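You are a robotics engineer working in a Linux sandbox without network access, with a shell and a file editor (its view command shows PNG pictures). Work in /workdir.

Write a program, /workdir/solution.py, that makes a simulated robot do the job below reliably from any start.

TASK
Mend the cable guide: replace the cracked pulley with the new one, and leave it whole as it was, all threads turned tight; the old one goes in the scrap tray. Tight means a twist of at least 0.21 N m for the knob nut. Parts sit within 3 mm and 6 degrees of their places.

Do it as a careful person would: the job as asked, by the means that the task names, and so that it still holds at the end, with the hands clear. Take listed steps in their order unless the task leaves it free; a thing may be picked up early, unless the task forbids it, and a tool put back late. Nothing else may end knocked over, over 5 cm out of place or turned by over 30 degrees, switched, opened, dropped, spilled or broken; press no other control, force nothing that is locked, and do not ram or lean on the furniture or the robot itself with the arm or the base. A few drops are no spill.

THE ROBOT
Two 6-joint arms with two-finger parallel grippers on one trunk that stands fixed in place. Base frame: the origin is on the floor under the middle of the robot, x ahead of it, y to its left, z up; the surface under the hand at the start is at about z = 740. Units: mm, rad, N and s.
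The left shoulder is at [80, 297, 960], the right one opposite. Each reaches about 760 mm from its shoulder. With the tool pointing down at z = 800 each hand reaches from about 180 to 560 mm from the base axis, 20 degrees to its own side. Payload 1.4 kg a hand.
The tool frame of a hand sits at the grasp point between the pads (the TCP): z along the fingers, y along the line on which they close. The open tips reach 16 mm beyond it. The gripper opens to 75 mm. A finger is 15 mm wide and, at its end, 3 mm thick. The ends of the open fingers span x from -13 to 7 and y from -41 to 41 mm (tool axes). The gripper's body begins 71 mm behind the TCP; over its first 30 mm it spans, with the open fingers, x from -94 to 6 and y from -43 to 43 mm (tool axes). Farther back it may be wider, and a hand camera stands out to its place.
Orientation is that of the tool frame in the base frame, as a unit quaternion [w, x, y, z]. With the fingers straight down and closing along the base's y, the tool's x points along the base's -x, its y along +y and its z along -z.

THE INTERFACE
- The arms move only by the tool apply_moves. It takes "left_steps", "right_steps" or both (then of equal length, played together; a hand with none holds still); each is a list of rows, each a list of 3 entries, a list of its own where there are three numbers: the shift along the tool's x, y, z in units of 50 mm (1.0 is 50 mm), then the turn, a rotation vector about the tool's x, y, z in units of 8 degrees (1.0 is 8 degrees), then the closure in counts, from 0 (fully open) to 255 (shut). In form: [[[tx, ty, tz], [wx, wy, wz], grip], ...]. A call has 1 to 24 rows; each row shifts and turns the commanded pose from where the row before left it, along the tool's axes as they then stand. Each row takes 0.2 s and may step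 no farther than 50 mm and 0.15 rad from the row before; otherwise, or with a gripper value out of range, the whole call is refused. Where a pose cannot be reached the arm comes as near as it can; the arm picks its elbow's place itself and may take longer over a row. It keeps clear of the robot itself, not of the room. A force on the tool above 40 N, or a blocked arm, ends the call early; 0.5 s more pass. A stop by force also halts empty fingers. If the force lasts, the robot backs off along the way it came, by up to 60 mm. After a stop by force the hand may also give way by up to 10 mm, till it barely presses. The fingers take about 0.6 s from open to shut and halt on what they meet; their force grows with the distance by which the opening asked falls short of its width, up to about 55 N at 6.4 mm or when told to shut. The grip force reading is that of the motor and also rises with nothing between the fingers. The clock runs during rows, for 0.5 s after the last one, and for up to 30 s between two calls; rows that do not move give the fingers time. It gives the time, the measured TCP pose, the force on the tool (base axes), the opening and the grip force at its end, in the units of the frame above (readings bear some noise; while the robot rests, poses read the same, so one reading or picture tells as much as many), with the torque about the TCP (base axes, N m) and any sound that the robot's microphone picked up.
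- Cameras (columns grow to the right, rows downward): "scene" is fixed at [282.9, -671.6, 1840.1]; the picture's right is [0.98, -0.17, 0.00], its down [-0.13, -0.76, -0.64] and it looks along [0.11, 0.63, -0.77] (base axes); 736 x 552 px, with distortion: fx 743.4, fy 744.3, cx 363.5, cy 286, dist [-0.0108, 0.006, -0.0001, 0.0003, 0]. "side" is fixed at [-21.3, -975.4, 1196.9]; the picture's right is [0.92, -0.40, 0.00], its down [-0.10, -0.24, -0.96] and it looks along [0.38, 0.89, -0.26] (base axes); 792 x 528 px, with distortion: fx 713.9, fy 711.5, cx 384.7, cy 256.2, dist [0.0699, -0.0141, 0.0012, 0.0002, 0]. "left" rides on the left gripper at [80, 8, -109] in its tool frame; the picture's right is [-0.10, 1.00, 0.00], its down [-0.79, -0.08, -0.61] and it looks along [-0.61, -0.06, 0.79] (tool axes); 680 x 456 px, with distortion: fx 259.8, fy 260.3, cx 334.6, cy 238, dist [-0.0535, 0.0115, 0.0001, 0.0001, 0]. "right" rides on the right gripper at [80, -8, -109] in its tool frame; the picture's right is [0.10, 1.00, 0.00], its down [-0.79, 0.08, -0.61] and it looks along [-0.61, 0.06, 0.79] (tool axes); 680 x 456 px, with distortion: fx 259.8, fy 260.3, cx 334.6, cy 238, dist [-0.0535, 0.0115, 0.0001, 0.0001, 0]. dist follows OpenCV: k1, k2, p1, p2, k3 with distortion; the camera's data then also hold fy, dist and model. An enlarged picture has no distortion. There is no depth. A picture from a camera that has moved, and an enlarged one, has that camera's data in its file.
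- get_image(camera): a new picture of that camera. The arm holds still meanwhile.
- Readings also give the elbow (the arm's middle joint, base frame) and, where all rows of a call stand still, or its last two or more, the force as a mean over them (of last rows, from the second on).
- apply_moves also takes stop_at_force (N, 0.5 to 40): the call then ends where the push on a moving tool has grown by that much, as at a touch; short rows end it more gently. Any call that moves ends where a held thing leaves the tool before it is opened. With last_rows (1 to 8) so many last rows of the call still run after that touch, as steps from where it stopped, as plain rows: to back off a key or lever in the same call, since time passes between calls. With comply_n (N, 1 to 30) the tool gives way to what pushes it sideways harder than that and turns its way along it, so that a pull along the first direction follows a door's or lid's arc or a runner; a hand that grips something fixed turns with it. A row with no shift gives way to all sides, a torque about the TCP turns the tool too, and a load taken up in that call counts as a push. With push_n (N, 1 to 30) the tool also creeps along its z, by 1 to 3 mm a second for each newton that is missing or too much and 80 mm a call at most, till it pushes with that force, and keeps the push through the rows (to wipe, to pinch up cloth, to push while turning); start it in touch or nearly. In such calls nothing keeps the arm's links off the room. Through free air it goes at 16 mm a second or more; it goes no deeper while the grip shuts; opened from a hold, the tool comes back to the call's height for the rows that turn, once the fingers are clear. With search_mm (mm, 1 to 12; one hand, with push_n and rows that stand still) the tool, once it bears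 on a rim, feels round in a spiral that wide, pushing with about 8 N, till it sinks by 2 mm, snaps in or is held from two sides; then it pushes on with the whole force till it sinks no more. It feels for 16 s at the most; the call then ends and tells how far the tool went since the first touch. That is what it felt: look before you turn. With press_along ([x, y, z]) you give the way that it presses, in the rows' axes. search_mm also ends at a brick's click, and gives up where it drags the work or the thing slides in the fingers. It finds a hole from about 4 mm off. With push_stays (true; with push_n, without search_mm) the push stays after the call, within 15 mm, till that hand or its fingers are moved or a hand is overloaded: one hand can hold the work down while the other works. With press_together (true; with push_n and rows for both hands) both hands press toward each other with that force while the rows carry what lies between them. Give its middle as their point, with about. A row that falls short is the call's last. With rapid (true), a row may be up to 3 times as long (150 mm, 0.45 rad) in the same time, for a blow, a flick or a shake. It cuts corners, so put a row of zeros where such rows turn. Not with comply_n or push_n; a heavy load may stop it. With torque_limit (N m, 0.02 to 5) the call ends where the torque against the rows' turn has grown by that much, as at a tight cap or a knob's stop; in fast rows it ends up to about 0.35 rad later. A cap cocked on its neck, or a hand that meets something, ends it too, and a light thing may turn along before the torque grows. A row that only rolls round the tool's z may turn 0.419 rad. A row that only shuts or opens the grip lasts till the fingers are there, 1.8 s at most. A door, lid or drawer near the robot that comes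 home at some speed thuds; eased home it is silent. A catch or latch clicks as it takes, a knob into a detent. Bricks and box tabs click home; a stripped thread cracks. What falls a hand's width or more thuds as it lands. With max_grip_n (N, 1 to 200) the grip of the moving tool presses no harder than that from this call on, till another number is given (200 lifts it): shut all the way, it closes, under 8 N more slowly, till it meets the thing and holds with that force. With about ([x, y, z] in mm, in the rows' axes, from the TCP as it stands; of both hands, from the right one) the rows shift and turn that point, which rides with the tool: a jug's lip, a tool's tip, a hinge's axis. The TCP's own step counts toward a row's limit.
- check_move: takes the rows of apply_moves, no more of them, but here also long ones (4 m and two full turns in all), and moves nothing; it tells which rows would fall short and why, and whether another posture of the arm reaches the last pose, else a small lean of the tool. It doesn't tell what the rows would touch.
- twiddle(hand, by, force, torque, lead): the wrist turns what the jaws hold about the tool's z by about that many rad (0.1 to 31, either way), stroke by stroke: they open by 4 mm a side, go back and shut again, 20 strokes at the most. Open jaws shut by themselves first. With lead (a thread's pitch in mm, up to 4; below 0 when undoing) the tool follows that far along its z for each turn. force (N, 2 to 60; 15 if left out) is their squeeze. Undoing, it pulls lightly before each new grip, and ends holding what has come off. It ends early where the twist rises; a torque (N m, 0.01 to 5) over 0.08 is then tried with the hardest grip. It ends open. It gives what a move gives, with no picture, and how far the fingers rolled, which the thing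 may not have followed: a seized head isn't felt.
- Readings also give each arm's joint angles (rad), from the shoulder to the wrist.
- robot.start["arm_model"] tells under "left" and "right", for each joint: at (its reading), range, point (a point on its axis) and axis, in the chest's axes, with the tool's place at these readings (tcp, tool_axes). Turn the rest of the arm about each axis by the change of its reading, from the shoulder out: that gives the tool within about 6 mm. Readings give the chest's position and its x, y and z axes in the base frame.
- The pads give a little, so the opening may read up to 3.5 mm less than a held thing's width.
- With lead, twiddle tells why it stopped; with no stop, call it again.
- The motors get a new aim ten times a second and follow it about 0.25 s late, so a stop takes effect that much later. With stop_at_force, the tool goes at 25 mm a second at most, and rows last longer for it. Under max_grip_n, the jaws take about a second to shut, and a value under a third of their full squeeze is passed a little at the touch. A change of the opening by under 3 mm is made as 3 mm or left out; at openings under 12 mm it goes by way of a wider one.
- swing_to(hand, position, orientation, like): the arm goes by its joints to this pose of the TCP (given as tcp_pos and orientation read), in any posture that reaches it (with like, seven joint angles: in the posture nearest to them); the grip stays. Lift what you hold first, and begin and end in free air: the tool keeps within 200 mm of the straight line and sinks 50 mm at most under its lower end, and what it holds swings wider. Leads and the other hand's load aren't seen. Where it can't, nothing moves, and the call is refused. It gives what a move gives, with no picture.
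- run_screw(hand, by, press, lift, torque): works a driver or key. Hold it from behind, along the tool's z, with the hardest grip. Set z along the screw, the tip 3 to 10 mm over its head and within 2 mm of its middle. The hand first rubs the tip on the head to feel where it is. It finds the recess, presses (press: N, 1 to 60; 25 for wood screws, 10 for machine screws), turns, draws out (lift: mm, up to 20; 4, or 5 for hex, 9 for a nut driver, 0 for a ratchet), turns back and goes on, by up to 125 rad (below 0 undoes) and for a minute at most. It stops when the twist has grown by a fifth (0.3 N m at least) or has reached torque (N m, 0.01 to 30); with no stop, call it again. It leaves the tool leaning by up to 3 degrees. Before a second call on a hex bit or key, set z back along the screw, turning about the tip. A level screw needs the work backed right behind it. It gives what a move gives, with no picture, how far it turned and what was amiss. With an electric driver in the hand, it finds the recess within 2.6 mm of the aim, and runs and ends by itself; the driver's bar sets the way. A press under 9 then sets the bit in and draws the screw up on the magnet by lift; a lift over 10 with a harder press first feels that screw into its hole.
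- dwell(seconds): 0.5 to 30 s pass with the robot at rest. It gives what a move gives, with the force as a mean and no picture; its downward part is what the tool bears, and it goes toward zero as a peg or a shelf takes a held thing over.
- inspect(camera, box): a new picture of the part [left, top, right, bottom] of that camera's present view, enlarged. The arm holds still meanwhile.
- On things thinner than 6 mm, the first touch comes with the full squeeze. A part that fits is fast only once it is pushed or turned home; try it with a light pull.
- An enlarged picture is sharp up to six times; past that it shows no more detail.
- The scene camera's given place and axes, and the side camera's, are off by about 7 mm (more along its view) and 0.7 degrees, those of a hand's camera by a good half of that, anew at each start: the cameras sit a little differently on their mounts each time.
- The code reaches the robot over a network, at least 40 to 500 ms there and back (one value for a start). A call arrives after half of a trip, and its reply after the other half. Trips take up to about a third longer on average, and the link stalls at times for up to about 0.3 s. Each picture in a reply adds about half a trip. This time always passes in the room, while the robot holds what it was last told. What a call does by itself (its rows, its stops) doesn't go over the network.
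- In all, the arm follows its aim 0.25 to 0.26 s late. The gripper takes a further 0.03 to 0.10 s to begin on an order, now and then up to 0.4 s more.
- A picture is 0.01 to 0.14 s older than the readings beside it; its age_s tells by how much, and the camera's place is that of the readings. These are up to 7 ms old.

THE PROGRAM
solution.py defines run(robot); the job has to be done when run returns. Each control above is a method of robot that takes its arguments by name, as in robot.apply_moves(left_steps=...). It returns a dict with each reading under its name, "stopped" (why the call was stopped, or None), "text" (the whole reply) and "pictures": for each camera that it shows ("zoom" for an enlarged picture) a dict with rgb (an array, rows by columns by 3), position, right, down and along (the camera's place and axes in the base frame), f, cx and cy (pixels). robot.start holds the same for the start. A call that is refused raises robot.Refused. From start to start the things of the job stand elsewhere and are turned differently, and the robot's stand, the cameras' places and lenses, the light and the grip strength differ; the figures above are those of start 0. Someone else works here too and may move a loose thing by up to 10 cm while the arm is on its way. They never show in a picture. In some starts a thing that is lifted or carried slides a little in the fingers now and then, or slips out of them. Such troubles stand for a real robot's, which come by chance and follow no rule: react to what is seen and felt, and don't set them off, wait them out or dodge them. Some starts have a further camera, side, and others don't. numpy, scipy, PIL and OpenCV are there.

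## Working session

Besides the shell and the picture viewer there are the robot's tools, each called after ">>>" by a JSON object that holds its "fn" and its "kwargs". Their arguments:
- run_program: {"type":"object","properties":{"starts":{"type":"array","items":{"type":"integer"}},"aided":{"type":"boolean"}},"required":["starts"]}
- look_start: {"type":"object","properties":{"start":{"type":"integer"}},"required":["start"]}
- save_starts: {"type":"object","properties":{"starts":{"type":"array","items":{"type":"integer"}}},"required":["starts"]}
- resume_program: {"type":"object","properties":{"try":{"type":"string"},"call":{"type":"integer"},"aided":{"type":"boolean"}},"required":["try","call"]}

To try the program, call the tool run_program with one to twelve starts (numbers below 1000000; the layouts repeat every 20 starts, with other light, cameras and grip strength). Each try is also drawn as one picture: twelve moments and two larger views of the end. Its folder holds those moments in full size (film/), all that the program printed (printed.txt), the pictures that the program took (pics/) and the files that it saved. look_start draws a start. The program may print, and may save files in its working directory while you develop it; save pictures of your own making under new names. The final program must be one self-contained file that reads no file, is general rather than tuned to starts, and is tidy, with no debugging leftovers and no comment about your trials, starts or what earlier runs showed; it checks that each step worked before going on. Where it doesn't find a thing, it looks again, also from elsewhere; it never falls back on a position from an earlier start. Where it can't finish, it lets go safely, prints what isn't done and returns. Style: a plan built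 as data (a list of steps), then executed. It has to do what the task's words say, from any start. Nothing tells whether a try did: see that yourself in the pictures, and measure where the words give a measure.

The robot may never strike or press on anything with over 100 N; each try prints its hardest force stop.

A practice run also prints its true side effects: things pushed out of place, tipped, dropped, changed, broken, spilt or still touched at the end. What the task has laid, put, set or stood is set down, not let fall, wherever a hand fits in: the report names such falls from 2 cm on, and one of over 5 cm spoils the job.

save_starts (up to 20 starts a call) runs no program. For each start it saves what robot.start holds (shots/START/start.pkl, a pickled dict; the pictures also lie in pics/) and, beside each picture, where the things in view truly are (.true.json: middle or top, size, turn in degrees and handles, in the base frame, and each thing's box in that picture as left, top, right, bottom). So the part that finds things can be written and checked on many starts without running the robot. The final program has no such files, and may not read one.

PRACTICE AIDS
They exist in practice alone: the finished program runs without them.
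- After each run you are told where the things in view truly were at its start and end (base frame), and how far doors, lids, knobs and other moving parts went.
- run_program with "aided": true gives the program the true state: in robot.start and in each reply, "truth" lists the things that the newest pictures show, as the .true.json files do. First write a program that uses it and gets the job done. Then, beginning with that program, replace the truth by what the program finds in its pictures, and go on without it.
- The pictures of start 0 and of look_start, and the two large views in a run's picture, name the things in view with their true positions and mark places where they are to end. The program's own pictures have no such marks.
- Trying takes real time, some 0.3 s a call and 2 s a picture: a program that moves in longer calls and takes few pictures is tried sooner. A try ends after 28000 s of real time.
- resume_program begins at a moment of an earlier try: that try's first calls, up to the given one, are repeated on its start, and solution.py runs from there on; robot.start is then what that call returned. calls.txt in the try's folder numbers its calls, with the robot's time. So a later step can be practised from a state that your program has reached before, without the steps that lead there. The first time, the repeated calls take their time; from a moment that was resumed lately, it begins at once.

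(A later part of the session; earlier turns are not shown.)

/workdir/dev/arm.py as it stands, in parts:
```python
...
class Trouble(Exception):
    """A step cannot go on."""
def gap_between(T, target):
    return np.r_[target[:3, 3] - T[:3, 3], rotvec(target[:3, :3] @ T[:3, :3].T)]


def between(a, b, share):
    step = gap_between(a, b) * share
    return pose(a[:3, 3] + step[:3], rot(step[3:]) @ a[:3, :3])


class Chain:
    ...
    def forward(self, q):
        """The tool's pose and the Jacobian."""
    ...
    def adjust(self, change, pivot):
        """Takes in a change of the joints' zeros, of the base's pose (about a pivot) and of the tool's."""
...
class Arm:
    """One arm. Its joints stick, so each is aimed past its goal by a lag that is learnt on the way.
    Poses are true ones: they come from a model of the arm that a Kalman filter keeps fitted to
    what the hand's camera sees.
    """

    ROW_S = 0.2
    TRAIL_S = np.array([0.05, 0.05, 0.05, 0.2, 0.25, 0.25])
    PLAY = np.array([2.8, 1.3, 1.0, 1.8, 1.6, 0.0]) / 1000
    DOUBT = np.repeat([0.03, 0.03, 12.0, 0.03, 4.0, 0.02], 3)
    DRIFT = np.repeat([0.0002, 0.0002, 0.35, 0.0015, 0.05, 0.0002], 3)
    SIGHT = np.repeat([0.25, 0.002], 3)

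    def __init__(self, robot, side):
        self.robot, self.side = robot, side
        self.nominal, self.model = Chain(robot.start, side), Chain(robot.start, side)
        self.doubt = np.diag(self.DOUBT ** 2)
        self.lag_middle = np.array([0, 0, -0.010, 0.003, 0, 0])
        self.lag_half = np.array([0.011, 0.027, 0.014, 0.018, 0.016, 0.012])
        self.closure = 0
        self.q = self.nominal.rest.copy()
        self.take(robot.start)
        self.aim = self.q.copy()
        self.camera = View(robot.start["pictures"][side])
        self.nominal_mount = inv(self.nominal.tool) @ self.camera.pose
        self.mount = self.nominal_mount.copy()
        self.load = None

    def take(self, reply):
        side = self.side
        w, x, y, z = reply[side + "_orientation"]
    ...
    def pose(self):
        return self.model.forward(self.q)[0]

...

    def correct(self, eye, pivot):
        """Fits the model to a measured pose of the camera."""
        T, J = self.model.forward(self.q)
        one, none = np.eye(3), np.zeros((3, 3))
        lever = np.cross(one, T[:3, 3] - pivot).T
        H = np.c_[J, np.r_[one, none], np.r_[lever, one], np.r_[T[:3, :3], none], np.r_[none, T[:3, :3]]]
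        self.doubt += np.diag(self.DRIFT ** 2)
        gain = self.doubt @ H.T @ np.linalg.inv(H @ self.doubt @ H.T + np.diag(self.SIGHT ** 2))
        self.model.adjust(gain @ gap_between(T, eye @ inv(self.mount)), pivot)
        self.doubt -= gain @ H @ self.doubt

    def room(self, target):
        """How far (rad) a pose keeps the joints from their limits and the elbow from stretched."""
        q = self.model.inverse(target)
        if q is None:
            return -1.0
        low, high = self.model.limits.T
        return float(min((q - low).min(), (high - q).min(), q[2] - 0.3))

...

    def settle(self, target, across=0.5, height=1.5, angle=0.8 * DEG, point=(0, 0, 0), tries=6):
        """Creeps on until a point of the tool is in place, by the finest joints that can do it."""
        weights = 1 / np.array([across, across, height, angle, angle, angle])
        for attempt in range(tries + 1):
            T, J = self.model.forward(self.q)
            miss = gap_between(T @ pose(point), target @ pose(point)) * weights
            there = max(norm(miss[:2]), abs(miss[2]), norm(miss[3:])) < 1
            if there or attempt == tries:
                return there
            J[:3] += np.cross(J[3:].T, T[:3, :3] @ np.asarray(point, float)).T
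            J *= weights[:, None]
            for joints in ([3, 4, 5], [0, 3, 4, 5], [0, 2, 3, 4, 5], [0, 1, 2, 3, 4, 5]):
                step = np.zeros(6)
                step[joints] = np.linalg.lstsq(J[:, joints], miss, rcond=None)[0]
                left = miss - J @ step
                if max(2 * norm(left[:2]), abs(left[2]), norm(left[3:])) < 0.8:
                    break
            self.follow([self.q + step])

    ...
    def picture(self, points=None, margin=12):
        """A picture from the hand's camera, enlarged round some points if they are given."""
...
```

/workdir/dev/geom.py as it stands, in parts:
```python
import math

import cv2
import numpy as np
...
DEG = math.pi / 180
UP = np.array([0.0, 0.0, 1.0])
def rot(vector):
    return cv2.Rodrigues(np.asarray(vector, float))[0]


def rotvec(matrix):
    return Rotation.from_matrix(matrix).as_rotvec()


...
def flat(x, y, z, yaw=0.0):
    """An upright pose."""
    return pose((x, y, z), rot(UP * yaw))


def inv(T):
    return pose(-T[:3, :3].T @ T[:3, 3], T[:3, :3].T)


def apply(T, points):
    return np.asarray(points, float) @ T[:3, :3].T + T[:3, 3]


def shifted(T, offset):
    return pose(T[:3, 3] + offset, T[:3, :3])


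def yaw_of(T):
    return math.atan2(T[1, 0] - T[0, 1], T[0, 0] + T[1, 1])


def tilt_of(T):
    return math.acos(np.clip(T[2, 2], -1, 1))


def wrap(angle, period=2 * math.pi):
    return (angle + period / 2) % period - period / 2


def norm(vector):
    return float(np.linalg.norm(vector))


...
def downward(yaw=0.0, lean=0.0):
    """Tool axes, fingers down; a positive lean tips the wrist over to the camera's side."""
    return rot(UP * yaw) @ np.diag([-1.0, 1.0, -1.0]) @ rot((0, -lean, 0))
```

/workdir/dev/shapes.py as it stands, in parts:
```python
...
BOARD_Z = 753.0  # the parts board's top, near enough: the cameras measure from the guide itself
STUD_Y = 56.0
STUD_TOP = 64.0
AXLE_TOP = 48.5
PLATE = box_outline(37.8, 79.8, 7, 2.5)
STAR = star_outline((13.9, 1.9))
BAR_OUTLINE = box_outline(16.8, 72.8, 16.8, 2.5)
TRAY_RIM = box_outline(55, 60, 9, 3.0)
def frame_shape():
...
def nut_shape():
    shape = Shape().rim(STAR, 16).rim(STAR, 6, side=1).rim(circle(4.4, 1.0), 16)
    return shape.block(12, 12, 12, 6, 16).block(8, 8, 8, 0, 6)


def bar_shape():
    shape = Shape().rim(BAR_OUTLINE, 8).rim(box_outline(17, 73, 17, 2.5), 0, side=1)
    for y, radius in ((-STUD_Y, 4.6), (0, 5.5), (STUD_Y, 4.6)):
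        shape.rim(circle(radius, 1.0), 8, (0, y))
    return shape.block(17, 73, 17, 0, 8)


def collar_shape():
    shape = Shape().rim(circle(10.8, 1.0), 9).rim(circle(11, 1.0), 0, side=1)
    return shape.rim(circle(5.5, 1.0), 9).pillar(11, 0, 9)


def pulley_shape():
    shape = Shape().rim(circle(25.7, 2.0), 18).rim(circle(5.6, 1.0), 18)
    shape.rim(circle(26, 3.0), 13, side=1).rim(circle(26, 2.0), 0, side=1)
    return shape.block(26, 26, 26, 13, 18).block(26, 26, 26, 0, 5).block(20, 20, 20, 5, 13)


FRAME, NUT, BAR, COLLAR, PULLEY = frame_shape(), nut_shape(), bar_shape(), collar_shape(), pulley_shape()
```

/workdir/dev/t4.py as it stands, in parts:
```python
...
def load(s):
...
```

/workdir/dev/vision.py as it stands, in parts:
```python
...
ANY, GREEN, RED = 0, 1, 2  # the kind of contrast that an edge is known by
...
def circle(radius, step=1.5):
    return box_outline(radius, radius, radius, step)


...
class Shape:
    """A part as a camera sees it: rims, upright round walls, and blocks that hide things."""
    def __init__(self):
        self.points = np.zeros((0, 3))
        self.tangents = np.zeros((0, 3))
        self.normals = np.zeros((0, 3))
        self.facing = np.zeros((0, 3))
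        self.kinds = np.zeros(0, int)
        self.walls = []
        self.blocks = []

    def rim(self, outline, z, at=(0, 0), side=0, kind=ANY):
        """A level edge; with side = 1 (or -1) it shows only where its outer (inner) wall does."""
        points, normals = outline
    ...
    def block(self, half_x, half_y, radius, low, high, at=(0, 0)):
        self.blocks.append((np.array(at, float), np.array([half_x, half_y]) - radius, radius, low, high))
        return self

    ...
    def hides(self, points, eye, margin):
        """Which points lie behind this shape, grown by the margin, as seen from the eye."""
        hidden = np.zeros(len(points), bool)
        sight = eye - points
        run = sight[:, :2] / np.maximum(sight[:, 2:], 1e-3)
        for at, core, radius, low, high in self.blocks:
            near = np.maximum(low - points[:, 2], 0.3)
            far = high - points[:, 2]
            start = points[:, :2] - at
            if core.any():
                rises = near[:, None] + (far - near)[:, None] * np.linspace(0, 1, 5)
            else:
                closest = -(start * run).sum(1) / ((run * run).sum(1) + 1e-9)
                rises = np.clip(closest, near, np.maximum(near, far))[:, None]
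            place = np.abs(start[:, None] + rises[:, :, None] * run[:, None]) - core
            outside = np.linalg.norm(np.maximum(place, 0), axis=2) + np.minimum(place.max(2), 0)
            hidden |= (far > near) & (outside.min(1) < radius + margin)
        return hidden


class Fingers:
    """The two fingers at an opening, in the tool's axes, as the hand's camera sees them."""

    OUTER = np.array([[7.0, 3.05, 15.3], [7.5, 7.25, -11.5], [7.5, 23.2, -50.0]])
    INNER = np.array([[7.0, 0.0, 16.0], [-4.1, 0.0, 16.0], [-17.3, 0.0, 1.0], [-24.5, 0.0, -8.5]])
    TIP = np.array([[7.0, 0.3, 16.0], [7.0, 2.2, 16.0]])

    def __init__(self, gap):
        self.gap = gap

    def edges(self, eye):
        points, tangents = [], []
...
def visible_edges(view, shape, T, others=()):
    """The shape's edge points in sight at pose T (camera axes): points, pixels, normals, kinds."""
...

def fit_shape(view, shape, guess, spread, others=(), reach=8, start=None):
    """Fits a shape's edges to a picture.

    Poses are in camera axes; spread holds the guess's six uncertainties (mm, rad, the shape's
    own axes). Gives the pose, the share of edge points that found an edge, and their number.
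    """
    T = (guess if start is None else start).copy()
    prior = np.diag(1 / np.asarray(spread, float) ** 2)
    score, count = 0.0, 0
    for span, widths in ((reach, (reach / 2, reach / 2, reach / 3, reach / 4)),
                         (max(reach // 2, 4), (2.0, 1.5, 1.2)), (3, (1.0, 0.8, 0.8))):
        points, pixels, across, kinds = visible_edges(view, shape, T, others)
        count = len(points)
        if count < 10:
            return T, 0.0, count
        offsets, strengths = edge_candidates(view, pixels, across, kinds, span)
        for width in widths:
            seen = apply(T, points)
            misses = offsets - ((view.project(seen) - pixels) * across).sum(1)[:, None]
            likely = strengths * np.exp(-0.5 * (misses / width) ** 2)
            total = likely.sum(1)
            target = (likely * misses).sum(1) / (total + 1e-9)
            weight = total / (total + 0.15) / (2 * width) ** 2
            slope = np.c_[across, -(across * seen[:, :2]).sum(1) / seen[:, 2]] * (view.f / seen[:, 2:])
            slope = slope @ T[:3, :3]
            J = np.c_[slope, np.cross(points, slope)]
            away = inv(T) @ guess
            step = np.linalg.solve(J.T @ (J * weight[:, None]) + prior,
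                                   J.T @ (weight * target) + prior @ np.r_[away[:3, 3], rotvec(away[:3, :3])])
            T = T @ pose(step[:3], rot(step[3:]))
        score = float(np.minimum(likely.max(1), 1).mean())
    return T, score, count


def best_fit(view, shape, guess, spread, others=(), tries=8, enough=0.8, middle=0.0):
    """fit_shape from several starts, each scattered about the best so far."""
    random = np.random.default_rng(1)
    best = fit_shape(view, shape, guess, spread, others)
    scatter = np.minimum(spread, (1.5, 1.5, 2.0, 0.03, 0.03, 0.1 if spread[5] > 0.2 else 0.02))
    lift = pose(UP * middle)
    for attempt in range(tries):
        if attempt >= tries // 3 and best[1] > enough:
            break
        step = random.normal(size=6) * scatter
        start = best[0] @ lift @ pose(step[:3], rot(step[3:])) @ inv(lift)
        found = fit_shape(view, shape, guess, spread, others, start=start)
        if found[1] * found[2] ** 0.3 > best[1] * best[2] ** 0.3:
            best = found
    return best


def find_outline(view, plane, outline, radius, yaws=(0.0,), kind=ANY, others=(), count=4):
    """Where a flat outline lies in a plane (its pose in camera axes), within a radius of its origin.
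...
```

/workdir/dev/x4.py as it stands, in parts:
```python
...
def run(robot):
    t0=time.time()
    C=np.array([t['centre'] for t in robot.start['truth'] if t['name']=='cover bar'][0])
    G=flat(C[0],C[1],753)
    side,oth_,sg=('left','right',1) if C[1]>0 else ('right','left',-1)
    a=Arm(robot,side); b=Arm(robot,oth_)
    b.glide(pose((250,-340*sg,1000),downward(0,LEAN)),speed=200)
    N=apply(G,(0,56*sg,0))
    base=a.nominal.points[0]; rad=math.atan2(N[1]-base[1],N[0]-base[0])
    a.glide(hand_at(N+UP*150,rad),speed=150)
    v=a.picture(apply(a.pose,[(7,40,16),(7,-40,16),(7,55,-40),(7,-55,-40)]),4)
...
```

View /workdir/pics/a.png

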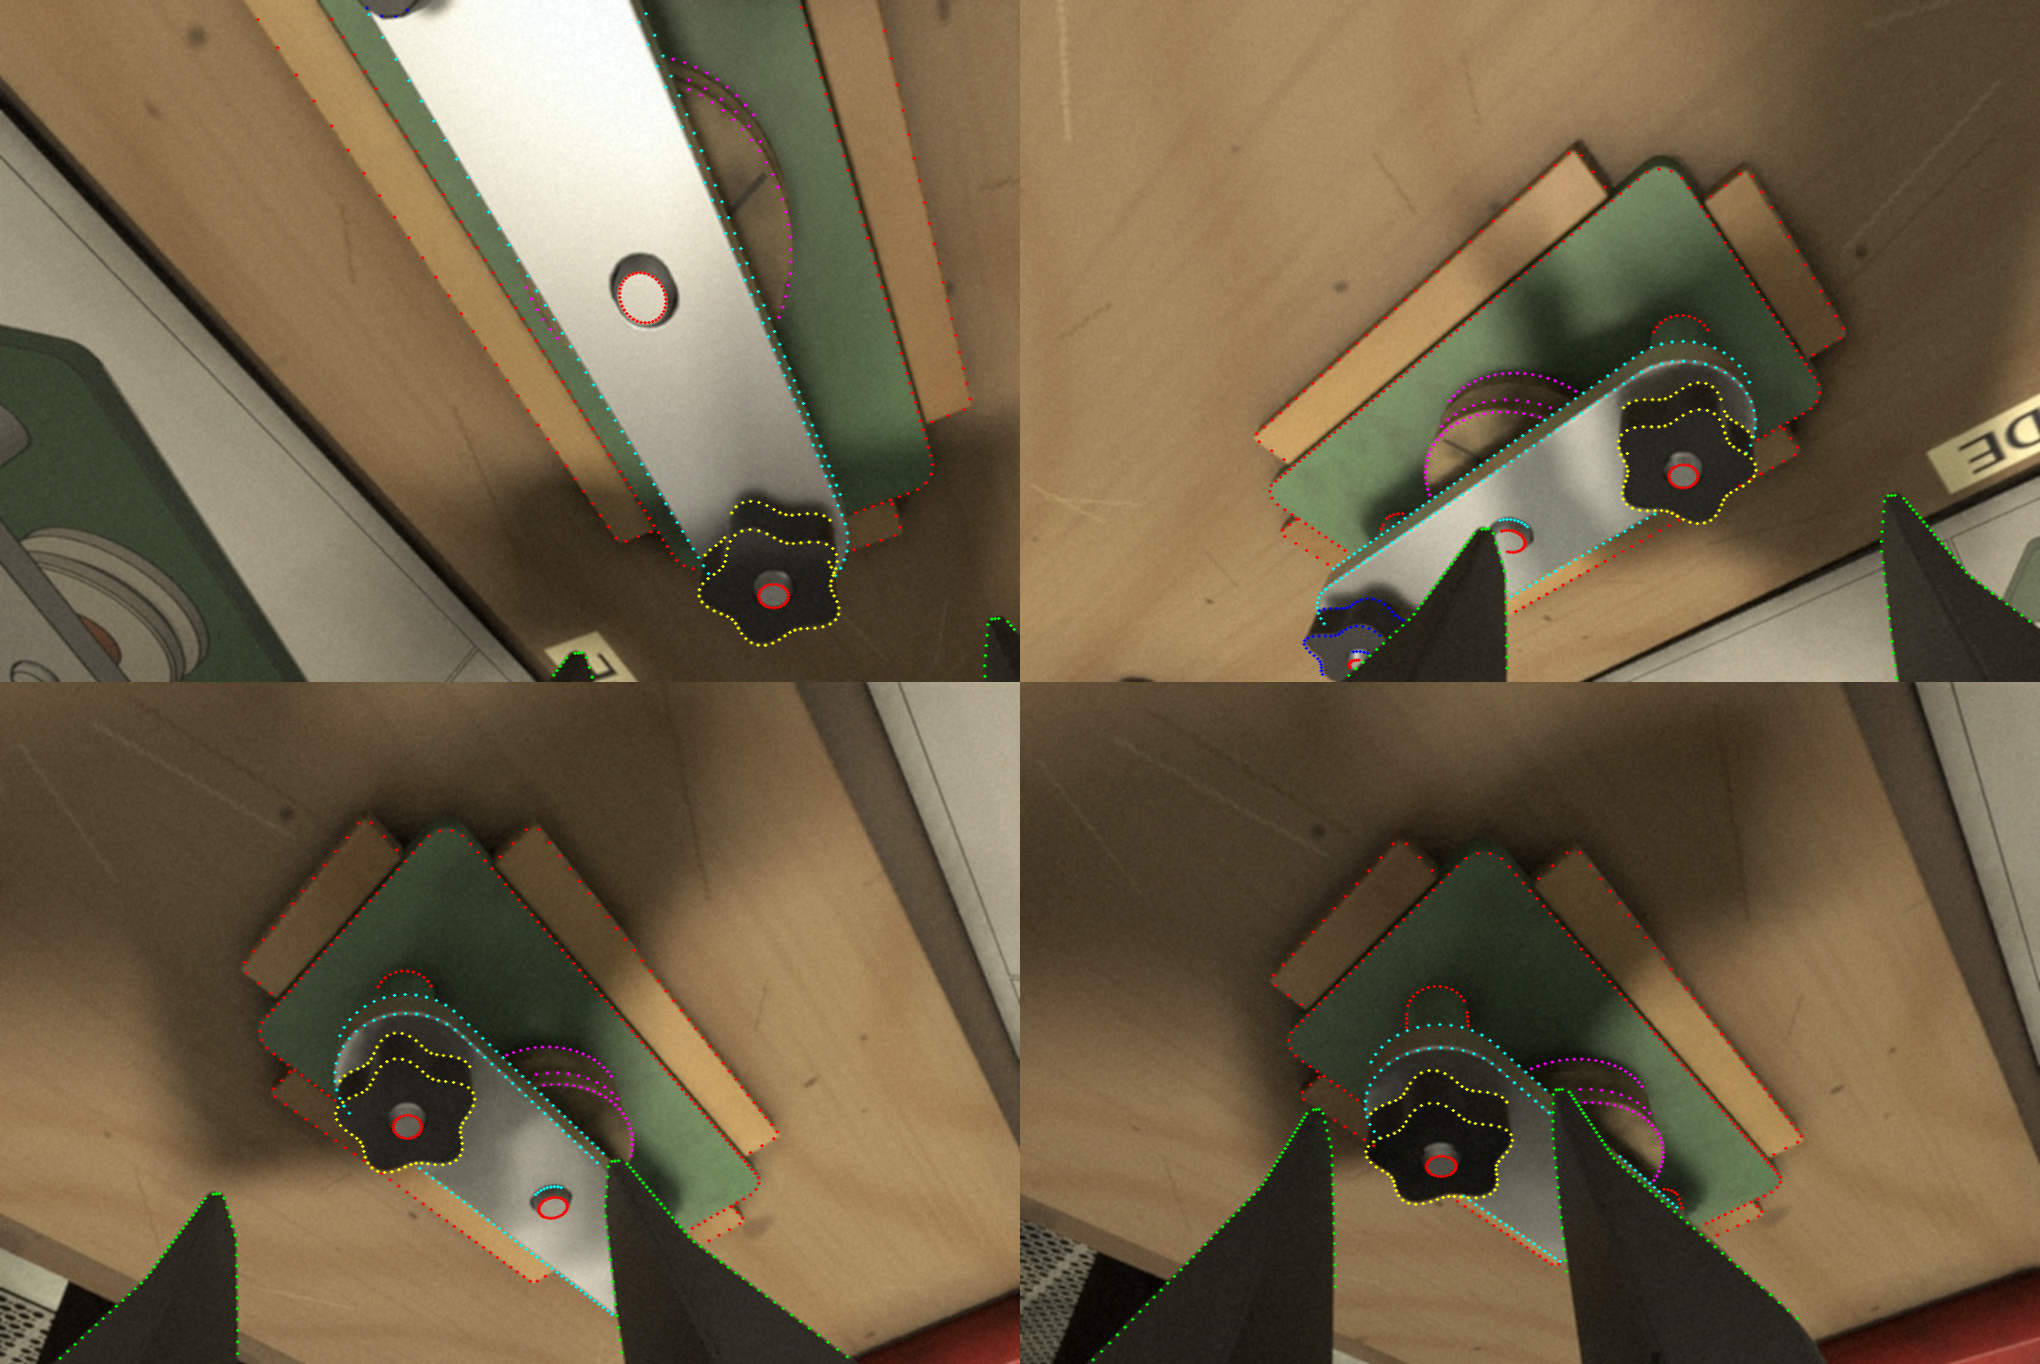

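```bash
cd /workdir && python3 - <<'EOF'
p='/workdir/dev/geom.py'; t=open(p).read()
t=t.replace("import math\n","import math\nfrom collections import namedtuple\n",1)
open(p,'w').write(t)

p='/workdir/dev/vision.py'; t=open(p).read()
t=t.replace('''        self.blocks = []

''','''        self.blocks = []
        self.fringe = 0.0  # how far the part may stand out beyond its blocks

''',1)
t=t.replace('''        hidden = np.zeros(len(points), bool)
        sight = eye - points
        run =''','''        hidden = np.zeros(len(points), bool)
        margin += self.fringe * (margin > 0)
        sight = eye - points
        run =''',1)
t=t.replace('''        return hidden


class Fingers''','''        return hidden

    def distance(self, points):
        """How far each point is from this shape, roughly."""
        nearest = np.full(len(points), np.inf)
        for at, core, radius, low, high in self.blocks:
            place = np.abs(points[:, :2] - at) - core
            across = np.linalg.norm(np.maximum(place, 0), axis=1) + np.minimum(place.max(1), 0)
            above = np.maximum(low - points[:, 2], points[:, 2] - high)
            nearest = np.minimum(nearest, np.maximum(across - radius - self.fringe, above))
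        return nearest


class Fingers''',1)
t=t.replace('''def fit_shape(view''','''Fit = namedtuple("Fit", "pose score count covariance")


def fit_shape(view''',1)
t=t.replace('''own axes). Gives the pose, the share of edge points that found an edge, and their number.
''','''own axes). The score is the share of the edge points in sight that found an edge.
''',1)
t=t.replace("    score, count = 0.0, 0\n","",1)
t=t.replace("return T, 0.0, count","return Fit(T, 0.0, count, np.linalg.inv(prior))",1)
t=t.replace('''            step = np.linalg.solve(J.T @ (J * weight[:, None]) + prior,
                                   J.T @ (weight * target) + prior @ np.r_[away[:3, 3], rotvec(away[:3, :3])])
''','''            covariance = np.linalg.inv(J.T @ (J * weight[:, None]) + prior)
            step = covariance @ (J.T @ (weight * target) + prior @ np.r_[away[:3, 3], rotvec(away[:3, :3])])
''',1)
t=t.replace('''        score = float(np.minimum(likely.max(1), 1).mean())
    return T, score, count
''','''    return Fit(T, float(np.minimum(likely.max(1), 1).mean()), count, covariance)


def merit(fit):
    return fit.score * fit.count ** 0.3
''',1)
t=t.replace("best[1] > enough","best.score > enough").replace("start = best[0] @ lift","start = best.pose @ lift")
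t=t.replace('''        found = fit_shape(view, shape, guess, spread, others, start=start)
        if found[1] * found[2] ** 0.3 > best[1] * best[2] ** 0.3:
            best = found
''','''        best = max(best, fit_shape(view, shape, guess, spread, others, start=start), key=merit)
''',1)
open(p,'w').write(t)

p='/workdir/dev/arm.py'; t=open(p).read()
old=t[t.index('    def correct(self'):t.index('    def room(self')]
new='''    def correct(self, landmark, fit):
        """Fits the model to a landmark whose pose is known and has been measured in a picture."""
        T, J = self.model.forward(self.q)
        one, none = np.eye(3), np.zeros((3, 3))
        tool, axes = T[:3, :3], landmark[:3, :3]
        lever = np.cross(one, T[:3, 3] - landmark[:3, 3]).T
        H = np.block([[J[:3], one, lever, tool, none], [J[3:], none, one, none, tool]])
        carry = np.block([[axes, lever @ axes], [none, axes]])
        noise = carry @ fit.covariance @ carry.T + np.diag(self.SIGHT ** 2)
        self.doubt += np.diag(self.DRIFT ** 2)
        gain = self.doubt @ H.T @ np.linalg.inv(H @ self.doubt @ H.T + noise)
        miss = gap_between(T, landmark @ inv(fit.pose) @ inv(self.mount))
        self.model.adjust(gain @ miss, landmark[:3, 3])
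        self.doubt -= gain @ H @ self.doubt
        note('  look %.2f %d' % fit[1:3], miss[:3].round(1), (miss[3:] / DEG).round(1), np.sqrt(np.diag(noise))[:3].round(1))  # DBG

'''
t=t.replace(old,new)
t=t.replace("DRIFT = np.repeat([0.0002, 0.0002, 0.35, 0.0015, 0.05, 0.0002], 3)","DRIFT = np.r_[0.0015, np.full(5, 0.0004), np.repeat([0.35, 0.0012, 0.05, 0.0002], 3)]")
t=t.replace("SIGHT = np.repeat([0.25, 0.002], 3)","SIGHT = np.repeat([0.15, 0.0015], 3)")
t=t.replace('''        self.load = None

''','''        self.load = None
        self.calibrated = False

''',1)
t=t.replace('''    def correct(self''','''    def bearing(self, place):
        """The direction from the arm's foot to a place."""
        return math.atan2(*(place - self.nominal.points[0])[1::-1])

    def distance(self, place):
        return norm((place - self.nominal.points[0])[:2])

    def correct(self''',1)
t=t.replace('''    def settle(self''','''    def sweep(self, start, end):
        """Poses from one to another that roll the wrist the way round that its joint allows."""
        headings = []
        for T in (start, end):
            bearing = self.bearing(T[:3, 3])
            headings.append(bearing + wrap(math.atan2(-T[0, 1], T[1, 1]) - bearing))
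        ends = [pose(T[:3, 3], rot(-UP * heading) @ T[:3, :3]) for T, heading in zip((start, end), headings)]
        poses = []
        for share in np.linspace(0, 1, int(abs(headings[1] - headings[0]) / 0.8) + 2)[1:]:
            T = between(*ends, share)
            poses.append(pose(T[:3, 3], rot(UP * np.interp(share, (0, 1), headings)) @ T[:3, :3]))
        return poses

    def settle(self''',1)
open(p,'w').write(t)

p='/workdir/dev/shapes.py'; t=open(p).read()
t=t.replace('''    return shape.block(12, 12, 12, 6, 16).block(8, 8, 8, 0, 6)''','''    shape.fringe = 4.0
    return shape.block(12, 12, 12, 6, 16).block(8, 8, 8, 0, 6)''')
t=t[:t.index('FRAME, NUT, BAR')]+'''def fixtures_shape():
    """What stands round the guide: the board's edge, its two rails and the leaning leaflet."""
    shape = Shape().block(135, 350, 0, -13, -6, (-30, 0))
    for y in (185, 255):
        shape.block(31, 5, 0, 0, 8, (-32, y))
    for top in range(0, 260, 15):
        shape.block(100, 235, 0, -13, top, (213 + 0.72 * top, 0))
    return shape


FRAME, FIXTURES = frame_shape(), fixtures_shape()
TRAY = Shape().rim(TRAY_RIM, 30, kind=RED).block(55, 60, 9, 0, 30)
SHOULDERS = Shape().block(105, 440, 0, 600, 855, (60, 0))  # the robot's own beam, in the base frame

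# outline: of the top face; width: between the fingers; tip: the fingertips' height over the part's
# foot; period: the turn that leaves it looking the same (0 for any); peg: the top of what it goes on
Kind = namedtuple("Kind", "shape outline height width tip period peg")
NUT = Kind(nut_shape(), STAR, 16.0, 28.5, 3.5, 72 * DEG, STUD_TOP)
BAR = Kind(bar_shape(), BAR_OUTLINE, 8.0, 34.0, 1.0, 180 * DEG, STUD_TOP)
COLLAR = Kind(collar_shape(), circle(11), 9.0, 22.0, 1.2, 0.0, AXLE_TOP)
PULLEY = Kind(pulley_shape(), circle(26), 18.0, 52.0, 1.5, 0.0, AXLE_TOP)
'''
open(p,'w').write(t)
EOF
cat > dev/cell.py <<'EOF'
from arm import *  # DEV

# ---------------------------------------------------------------- what is known of the bench

LEAN = 11 * DEG  # puts the wrist right over the fingertips, so that the hand can turn on the spot
TRAVEL_Z = BOARD_Z + 105  # the tool's height on its way from place to place


def hand_over(height, yaw, lean=LEAN):
    """The tool's pose with its pads on the z axis and its fingertips at a height."""
    axes = downward(yaw, lean)
    pads = axes @ (0, 0, 11)
    lowest = min((axes @ (x, 0, 16))[2] for x in (7, -4))
    return pose((-pads[0], -pads[1], height - lowest), axes)


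def hand_hull(gap):
    """Points on the outside of the fingers, the gripper and its camera, in the tool's axes."""
    half = gap / 2
    levels = ((16, (-6, 7), (half, half + 4)), (0, (-18, -5, 7), (half, half + 6)),
              (-12, (-28, -10, 8), (half, half + 8)), (-26, (-43, -18, 8), (half, half + 13)),
              (-40, (-58, -25, 8), (half, half + 19)), (-71, (-94, -44, 6), (15, 45)),
              (-105, (-94, 6, 105), (15, 45)), (-140, (-94, 110), (20, 60)))
    return np.array([(x, sign * y, z) for z, xs, ys in levels for x in xs for y in ys for sign in (1, -1)], float)


def raised(T, height):
    return shifted(T, UP * height)


def aloft(T):
    return raised(T, max(0.0, TRAVEL_Z - T[2, 3]))


def box_corners(half_x, half_y, low, high):
    return np.array([(x, y, z) for x in (-half_x, half_x) for y in (-half_y, half_y) for z in (low, high)], float)


class Part:
    """A part of the guide, with its seat and the spot where it is best put by (the guide's axes)."""

    def __init__(self, name, kind, seat, spot, seated=True):
        self.name, self.kind, self.seat, self.spot = name, kind, pose(seat), np.array(spot, float)
        self.seated = seated
        self.pose = None  # in the base frame, while it rests somewhere
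        self.grasp = None  # in the tool's axes, while it is held

    @property
    def size(self):
        return float(np.linalg.norm(self.kind.outline[0], axis=1).max())

    def yaws(self, step=6 * DEG):
        return np.arange(0, self.kind.period, step) if self.kind.period else [0.0]


class Bench:
    """Where things are, how the cameras find them, and how a hand can get at them."""

    def __init__(self, robot):
        self.robot = robot
        self.arms = [Arm(robot, "left"), Arm(robot, "right")]
        self.guide = None
        self.tray = None
        self.parts = {part.name: part for part in (
            Part("left nut", NUT, (0, STUD_Y, 46), (10, 138)),
            Part("right nut", NUT, (0, -STUD_Y, 46), (10, -138)),
            Part("cover bar", BAR, (0, 0, 38), (-100, 0)),
            Part("collar", COLLAR, (0, 0, 28), (-45, 135)),
            Part("cracked pulley", PULLEY, (0, 0, 10), (-105, -135)),
            Part("new pulley", PULLEY, (0, 0, 10), (-105, 135), seated=False))}

    def set_guide(self, place):
        place = flat(place[0, 3], place[1, 3], BOARD_Z, yaw_of(place))
        for part in self.parts.values():
            if part.seated:
                part.pose = place @ (part.seat if part.pose is None else inv(self.guide) @ part.pose)
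        self.guide = place

    def things(self, skip=None):
        """The frame and the resting parts, each as a shape and its pose."""
        return [(FRAME, self.guide)] + [(part.kind.shape, part.pose) for part in self.parts.values()
                                        if part is not skip and part.pose is not None]

    def covers(self, arm, eye, skip=None):
        """All that may hide something from a hand's camera, in the camera's axes."""
        tool = inv(arm.mount)
        held = [] if arm.load in (None, skip) else [(arm.load.kind.shape, tool @ arm.load.grasp)]
        return [(shape, inv(eye) @ place) for shape, place in self.things(skip)] + held + [(Fingers(arm.gap), tool)]

    # ------------------------------------------------------------ seeing

    def find_mount(self, arm):
        """Finds how the camera really sits on the hand, from the fingers in its picture."""
        view = arm.picture(apply(arm.pose, [(7, y, z) for y in (-55, 55) for z in (16, -40)]), 4)
        starts = np.random.default_rng(0).normal(size=(12, 3)) * 2.5
        fit = max((best_fit(view, Fingers(arm.gap), inv(arm.nominal_mount) @ pose(start), [4, 4, 4, .007, .007, .007])
                   for start in starts), key=merit)
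        record('fingers', view, Fingers(arm.gap), fit, [])  # DBG
        if fit.score < 0.55:
            raise Trouble(f"the {arm.side} camera does not show its fingers clearly")
        arm.mount = inv(fit.pose)

    def see_frame(self, arm, radius=0.0):
        """The frame's fit in a new picture, searched for within a radius if need be; or None."""
        eye = arm.eye
        if len(visible_edges(arm.camera, FRAME, inv(eye) @ self.guide, self.covers(arm, eye)[1:])[0]) < 110:
            return None
        view = arm.picture(apply(self.guide, box_corners(50 + radius, 92 + radius, 0, 40)), 8)
        guess = inv(arm.eye) @ self.guide

        def fit_at(T, spread):
            return best_fit(view, FRAME, T, spread, self.covers(arm, self.guide @ inv(T))[1:], tries=18, middle=20)

        fits = [fit_at(guess, [4, 4, 4, .02, .02, .02])]
        if radius or fits[0].score < 0.68:
            yaws = np.arange(-10, 11, 2) * DEG if radius else [0.0]
            places = find_outline(view, guess @ pose(UP * 8), PLATE, radius + 15, yaws, GREEN,
                                  self.covers(arm, arm.eye)[-1:], count=2)
            fits += [fit_at(guess @ flat(x, y, 0, yaw), [10, 10, 10, .06, .06, .06]) for _, x, y, yaw in places]
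        fit = max(fits, key=merit)
        record('frame', view, FRAME, fit, self.covers(arm, self.guide @ inv(fit.pose))[1:])  # DBG
        return fit if fit.score > 0.58 and fit.count > 100 else None

    def look(self, arm):
        """Puts the arm's model right by the frame; tells whether the frame could be seen."""
        fit = self.see_frame(arm)
        if fit:
            arm.correct(self.guide, fit)
        return fit is not None

    def locate(self, arm, part, radius=14.0, level=True):
        """Looks for a loose part near its last place; tells whether it is there."""
        kind, reach = part.kind, part.size + radius
        top = flat(*part.pose[:2, 3], part.pose[2, 3] + kind.height, yaw_of(part.pose))
        view = arm.picture(apply(top, box_corners(reach, reach, -kind.height, 0)), 4)
        eye = arm.eye
        covers = self.covers(arm, eye, part)
        spread = [8, 8, *((1.5, .01, .01) if level else (10, .25, .25)), 0.3 if kind.period else 0.01]
        places = find_outline(view, inv(eye) @ top, kind.outline, radius, part.yaws(), others=covers)
        fits = [best_fit(view, kind.shape, inv(eye) @ top @ flat(x, y, -kind.height, yaw), spread, covers,
                         middle=kind.height) for _, x, y, yaw in places]
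        if not fits:
            return False
        fit = max(fits, key=merit)
        record(part.name, view, kind.shape, fit, covers)  # DBG
        note('  locate', part.name, '%.2f %d' % fit[1:3], (eye @ fit.pose)[:3, 3].round(1), 'tilt %.1f' % (tilt_of(eye @ fit.pose) / DEG))  # DBG
        if fit.score < 0.5 or fit.count < 40:
            return False
        part.pose = eye @ fit.pose
        return True

    def gauge(self, arm, part, heights):
        """Finds a part on its peg, at one of some heights over its seat; gives that height, or None."""
        kind, seat = part.kind, self.guide @ part.seat
        halves = np.abs(kind.outline[0]).max(0) + 2
        view = arm.picture(apply(seat, box_corners(*halves, min(heights), max(heights) + kind.height)), 4)
        eye = arm.eye
        covers = self.covers(arm, eye, part)
        yaws = part.yaws(18 * DEG) if kind is NUT else [0.0]
        spread = [0.5, 0.5, 3, .02, .02, 0.3 if kind is NUT else 0.01]
        fit = max((best_fit(view, kind.shape, inv(eye) @ seat @ flat(0, 0, height, yaw), spread, covers, tries=2,
                            middle=kind.height) for height in heights for yaw in yaws), key=merit)
        found = inv(seat) @ eye @ fit.pose
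        record(part.name, view, kind.shape, fit, covers)  # DBG
        note('  gauge', part.name, '%.2f %d' % fit[1:3], found[:3, 3].round(1), 'tilt %.1f yaw %.0f' % (tilt_of(found) / DEG, yaw_of(found) / DEG))  # DBG
        if fit.score < 0.45 or fit.count < 25 or norm(found[:2, 3]) > 2.5:
            return None
        part.pose = seat @ flat(0, 0, found[2, 3], yaw_of(found))
        return found[2, 3]

    def see_load(self, arm):
        """Measures how the held part sits between the fingers."""
        part, kind = arm.load, arm.load.kind
        halves = np.abs(kind.outline[0]).max(0) + 3
        view = arm.picture(apply(arm.pose @ part.grasp, box_corners(*halves, -2, kind.height + 2)), 4)
        covers = self.covers(arm, arm.eye, part)[-1:]
        guess = inv(arm.mount) @ part.grasp
        turn = 0.3 if kind is NUT else 0.02
        fit = best_fit(view, kind.shape, guess, [1.5, 1.5, 0.6, .015, .015, turn], covers, tries=12, middle=kind.height)
        record('held ' + part.name, view, kind.shape, fit, covers)  # DBG
        change = gap_between(arm.pose @ part.grasp, arm.eye @ fit.pose)  # DBG
        note('  load', part.name, '%.2f %d' % fit[1:3], (arm.mount @ fit.pose)[:3, 3].round(1), change[:3].round(1), (change[3:] / DEG).round(1), arm.gap)  # DBG
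        if fit.score < 0.5:
            return False
        part.grasp = arm.mount @ fit.pose
        return True

    # ------------------------------------------------------------ planning

    def clearance(self, points, skip=None, tray=True):
        things = self.things(skip) + [(FIXTURES, self.guide), (SHOULDERS, pose())]
        if tray and self.tray is not None:
            things.append((TRAY, self.tray))
        return np.min([shape.distance(apply(inv(place), points)) for shape, place in things], axis=0)

    def choose(self, arm, hands, part, tray=True):
        """Of some (cost, tool pose) pairs, the pose that the arm reaches with most room for the hand."""
        hull = hand_hull(part.kind.width + 18)
        ranked = []
        for cost, hand in hands:
            roll = abs(wrap(math.atan2(-hand[0, 1], hand[1, 1]) - arm.bearing(hand[:3, 3])))
            if roll < 2.0:
                room = self.clearance(apply(hand, hull), part, tray)
                if room.min() > 0:
                    ranked.append((cost + 4 * roll + (np.maximum(9 - room, 0) ** 2).sum() / 4, hand))
        for _, hand in sorted(ranked, key=lambda pair: pair[0]):
            if arm.room(hand) > 0.1 and arm.room(aloft(hand)) > 0.06:
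                return hand
        return None

    def grasp_for(self, arm, part, place=None):
        """A pose in which the arm can take the part, or None."""
        place = part.pose if place is None else place
        yaws = (90, -90) if part.kind is BAR else range(0, 360, 10)
        tip = part.kind.tip + (2.5 if place[2, 3] < BOARD_Z - 3 or tilt_of(place) > 3 * DEG else 0)
        for lean in (LEAN, 20 * DEG, 32 * DEG):
            hand = self.choose(arm, [(0, place @ hand_over(tip, yaw * DEG, lean)) for yaw in yaws], part)
            if hand is not None:
                return hand
        return None

    def release_for(self, arm, place, tray=True):
        """A pose in which the arm's load stands at a place, or None."""
        part = arm.load
        yaws = (0, 180) if part.kind is BAR else range(0, 360, 10)
        return self.choose(arm, [(0, place @ flat(0, 0, 0, yaw * DEG) @ inv(part.grasp)) for yaw in yaws], part, tray)

    def free_spots(self, part, wish):
        """Places on the bare board round the guide with room for a part, the nearest to a wish first."""
        outline = np.c_[part.kind.outline[0], np.zeros(len(part.kind.outline[0]))]
        cells = [(x, y) for x in range(-130, 71, 10) for y in range(-165, 166, 15)]
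        for cell in sorted(cells, key=lambda cell: norm(cell - wish)):
            place = self.guide @ flat(*cell, 0)
            points = apply(place, outline)
            if self.footing(points, part) > 22:
                yield place

    def footing(self, points, skip):
        """How far, seen from above, some points are from everything that stands on the board."""
        things = self.things(skip) + [(FIXTURES, self.guide), (SHOULDERS, pose())]
        if self.tray is not None:
            things.append((TRAY, self.tray))
        return min(shape.distance(apply(inv(place), points), BOARD_Z + 1 - place[2, 3]).min() for shape, place in things)

    def nearest_arm(self, place):
        return min(self.arms, key=lambda arm: arm.distance(place[:3, 3]))

    def other(self, arm):
        return self.arms[1 - self.arms.index(arm)]
EOF
python3 - <<'EOF'
p='/workdir/dev/vision.py'; t=open(p).read()
old=t[t.index('    def distance(self'):t.index('class Fingers')]
new='''    def distance(self, points, floor=None):
        """How far each point is from this shape; with a floor, as seen from above what rises over it."""
        nearest = np.full(len(points), np.inf)
        for at, core, radius, low, high in self.blocks:
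            place = np.abs(points[:, :2] - at) - core
            across = np.linalg.norm(np.maximum(place, 0), axis=1) + np.minimum(place.max(1), 0)
            if floor is None:
                above = np.maximum(low - points[:, 2], points[:, 2] - high)
            else:
                above = -np.inf if high > floor else np.inf
            nearest = np.minimum(nearest, np.maximum(across - radius - self.fringe, above))
        return nearest


'''
t=t.replace(old,new); open(p,'w').write(t)
EOF
```

```text
(no output)
```

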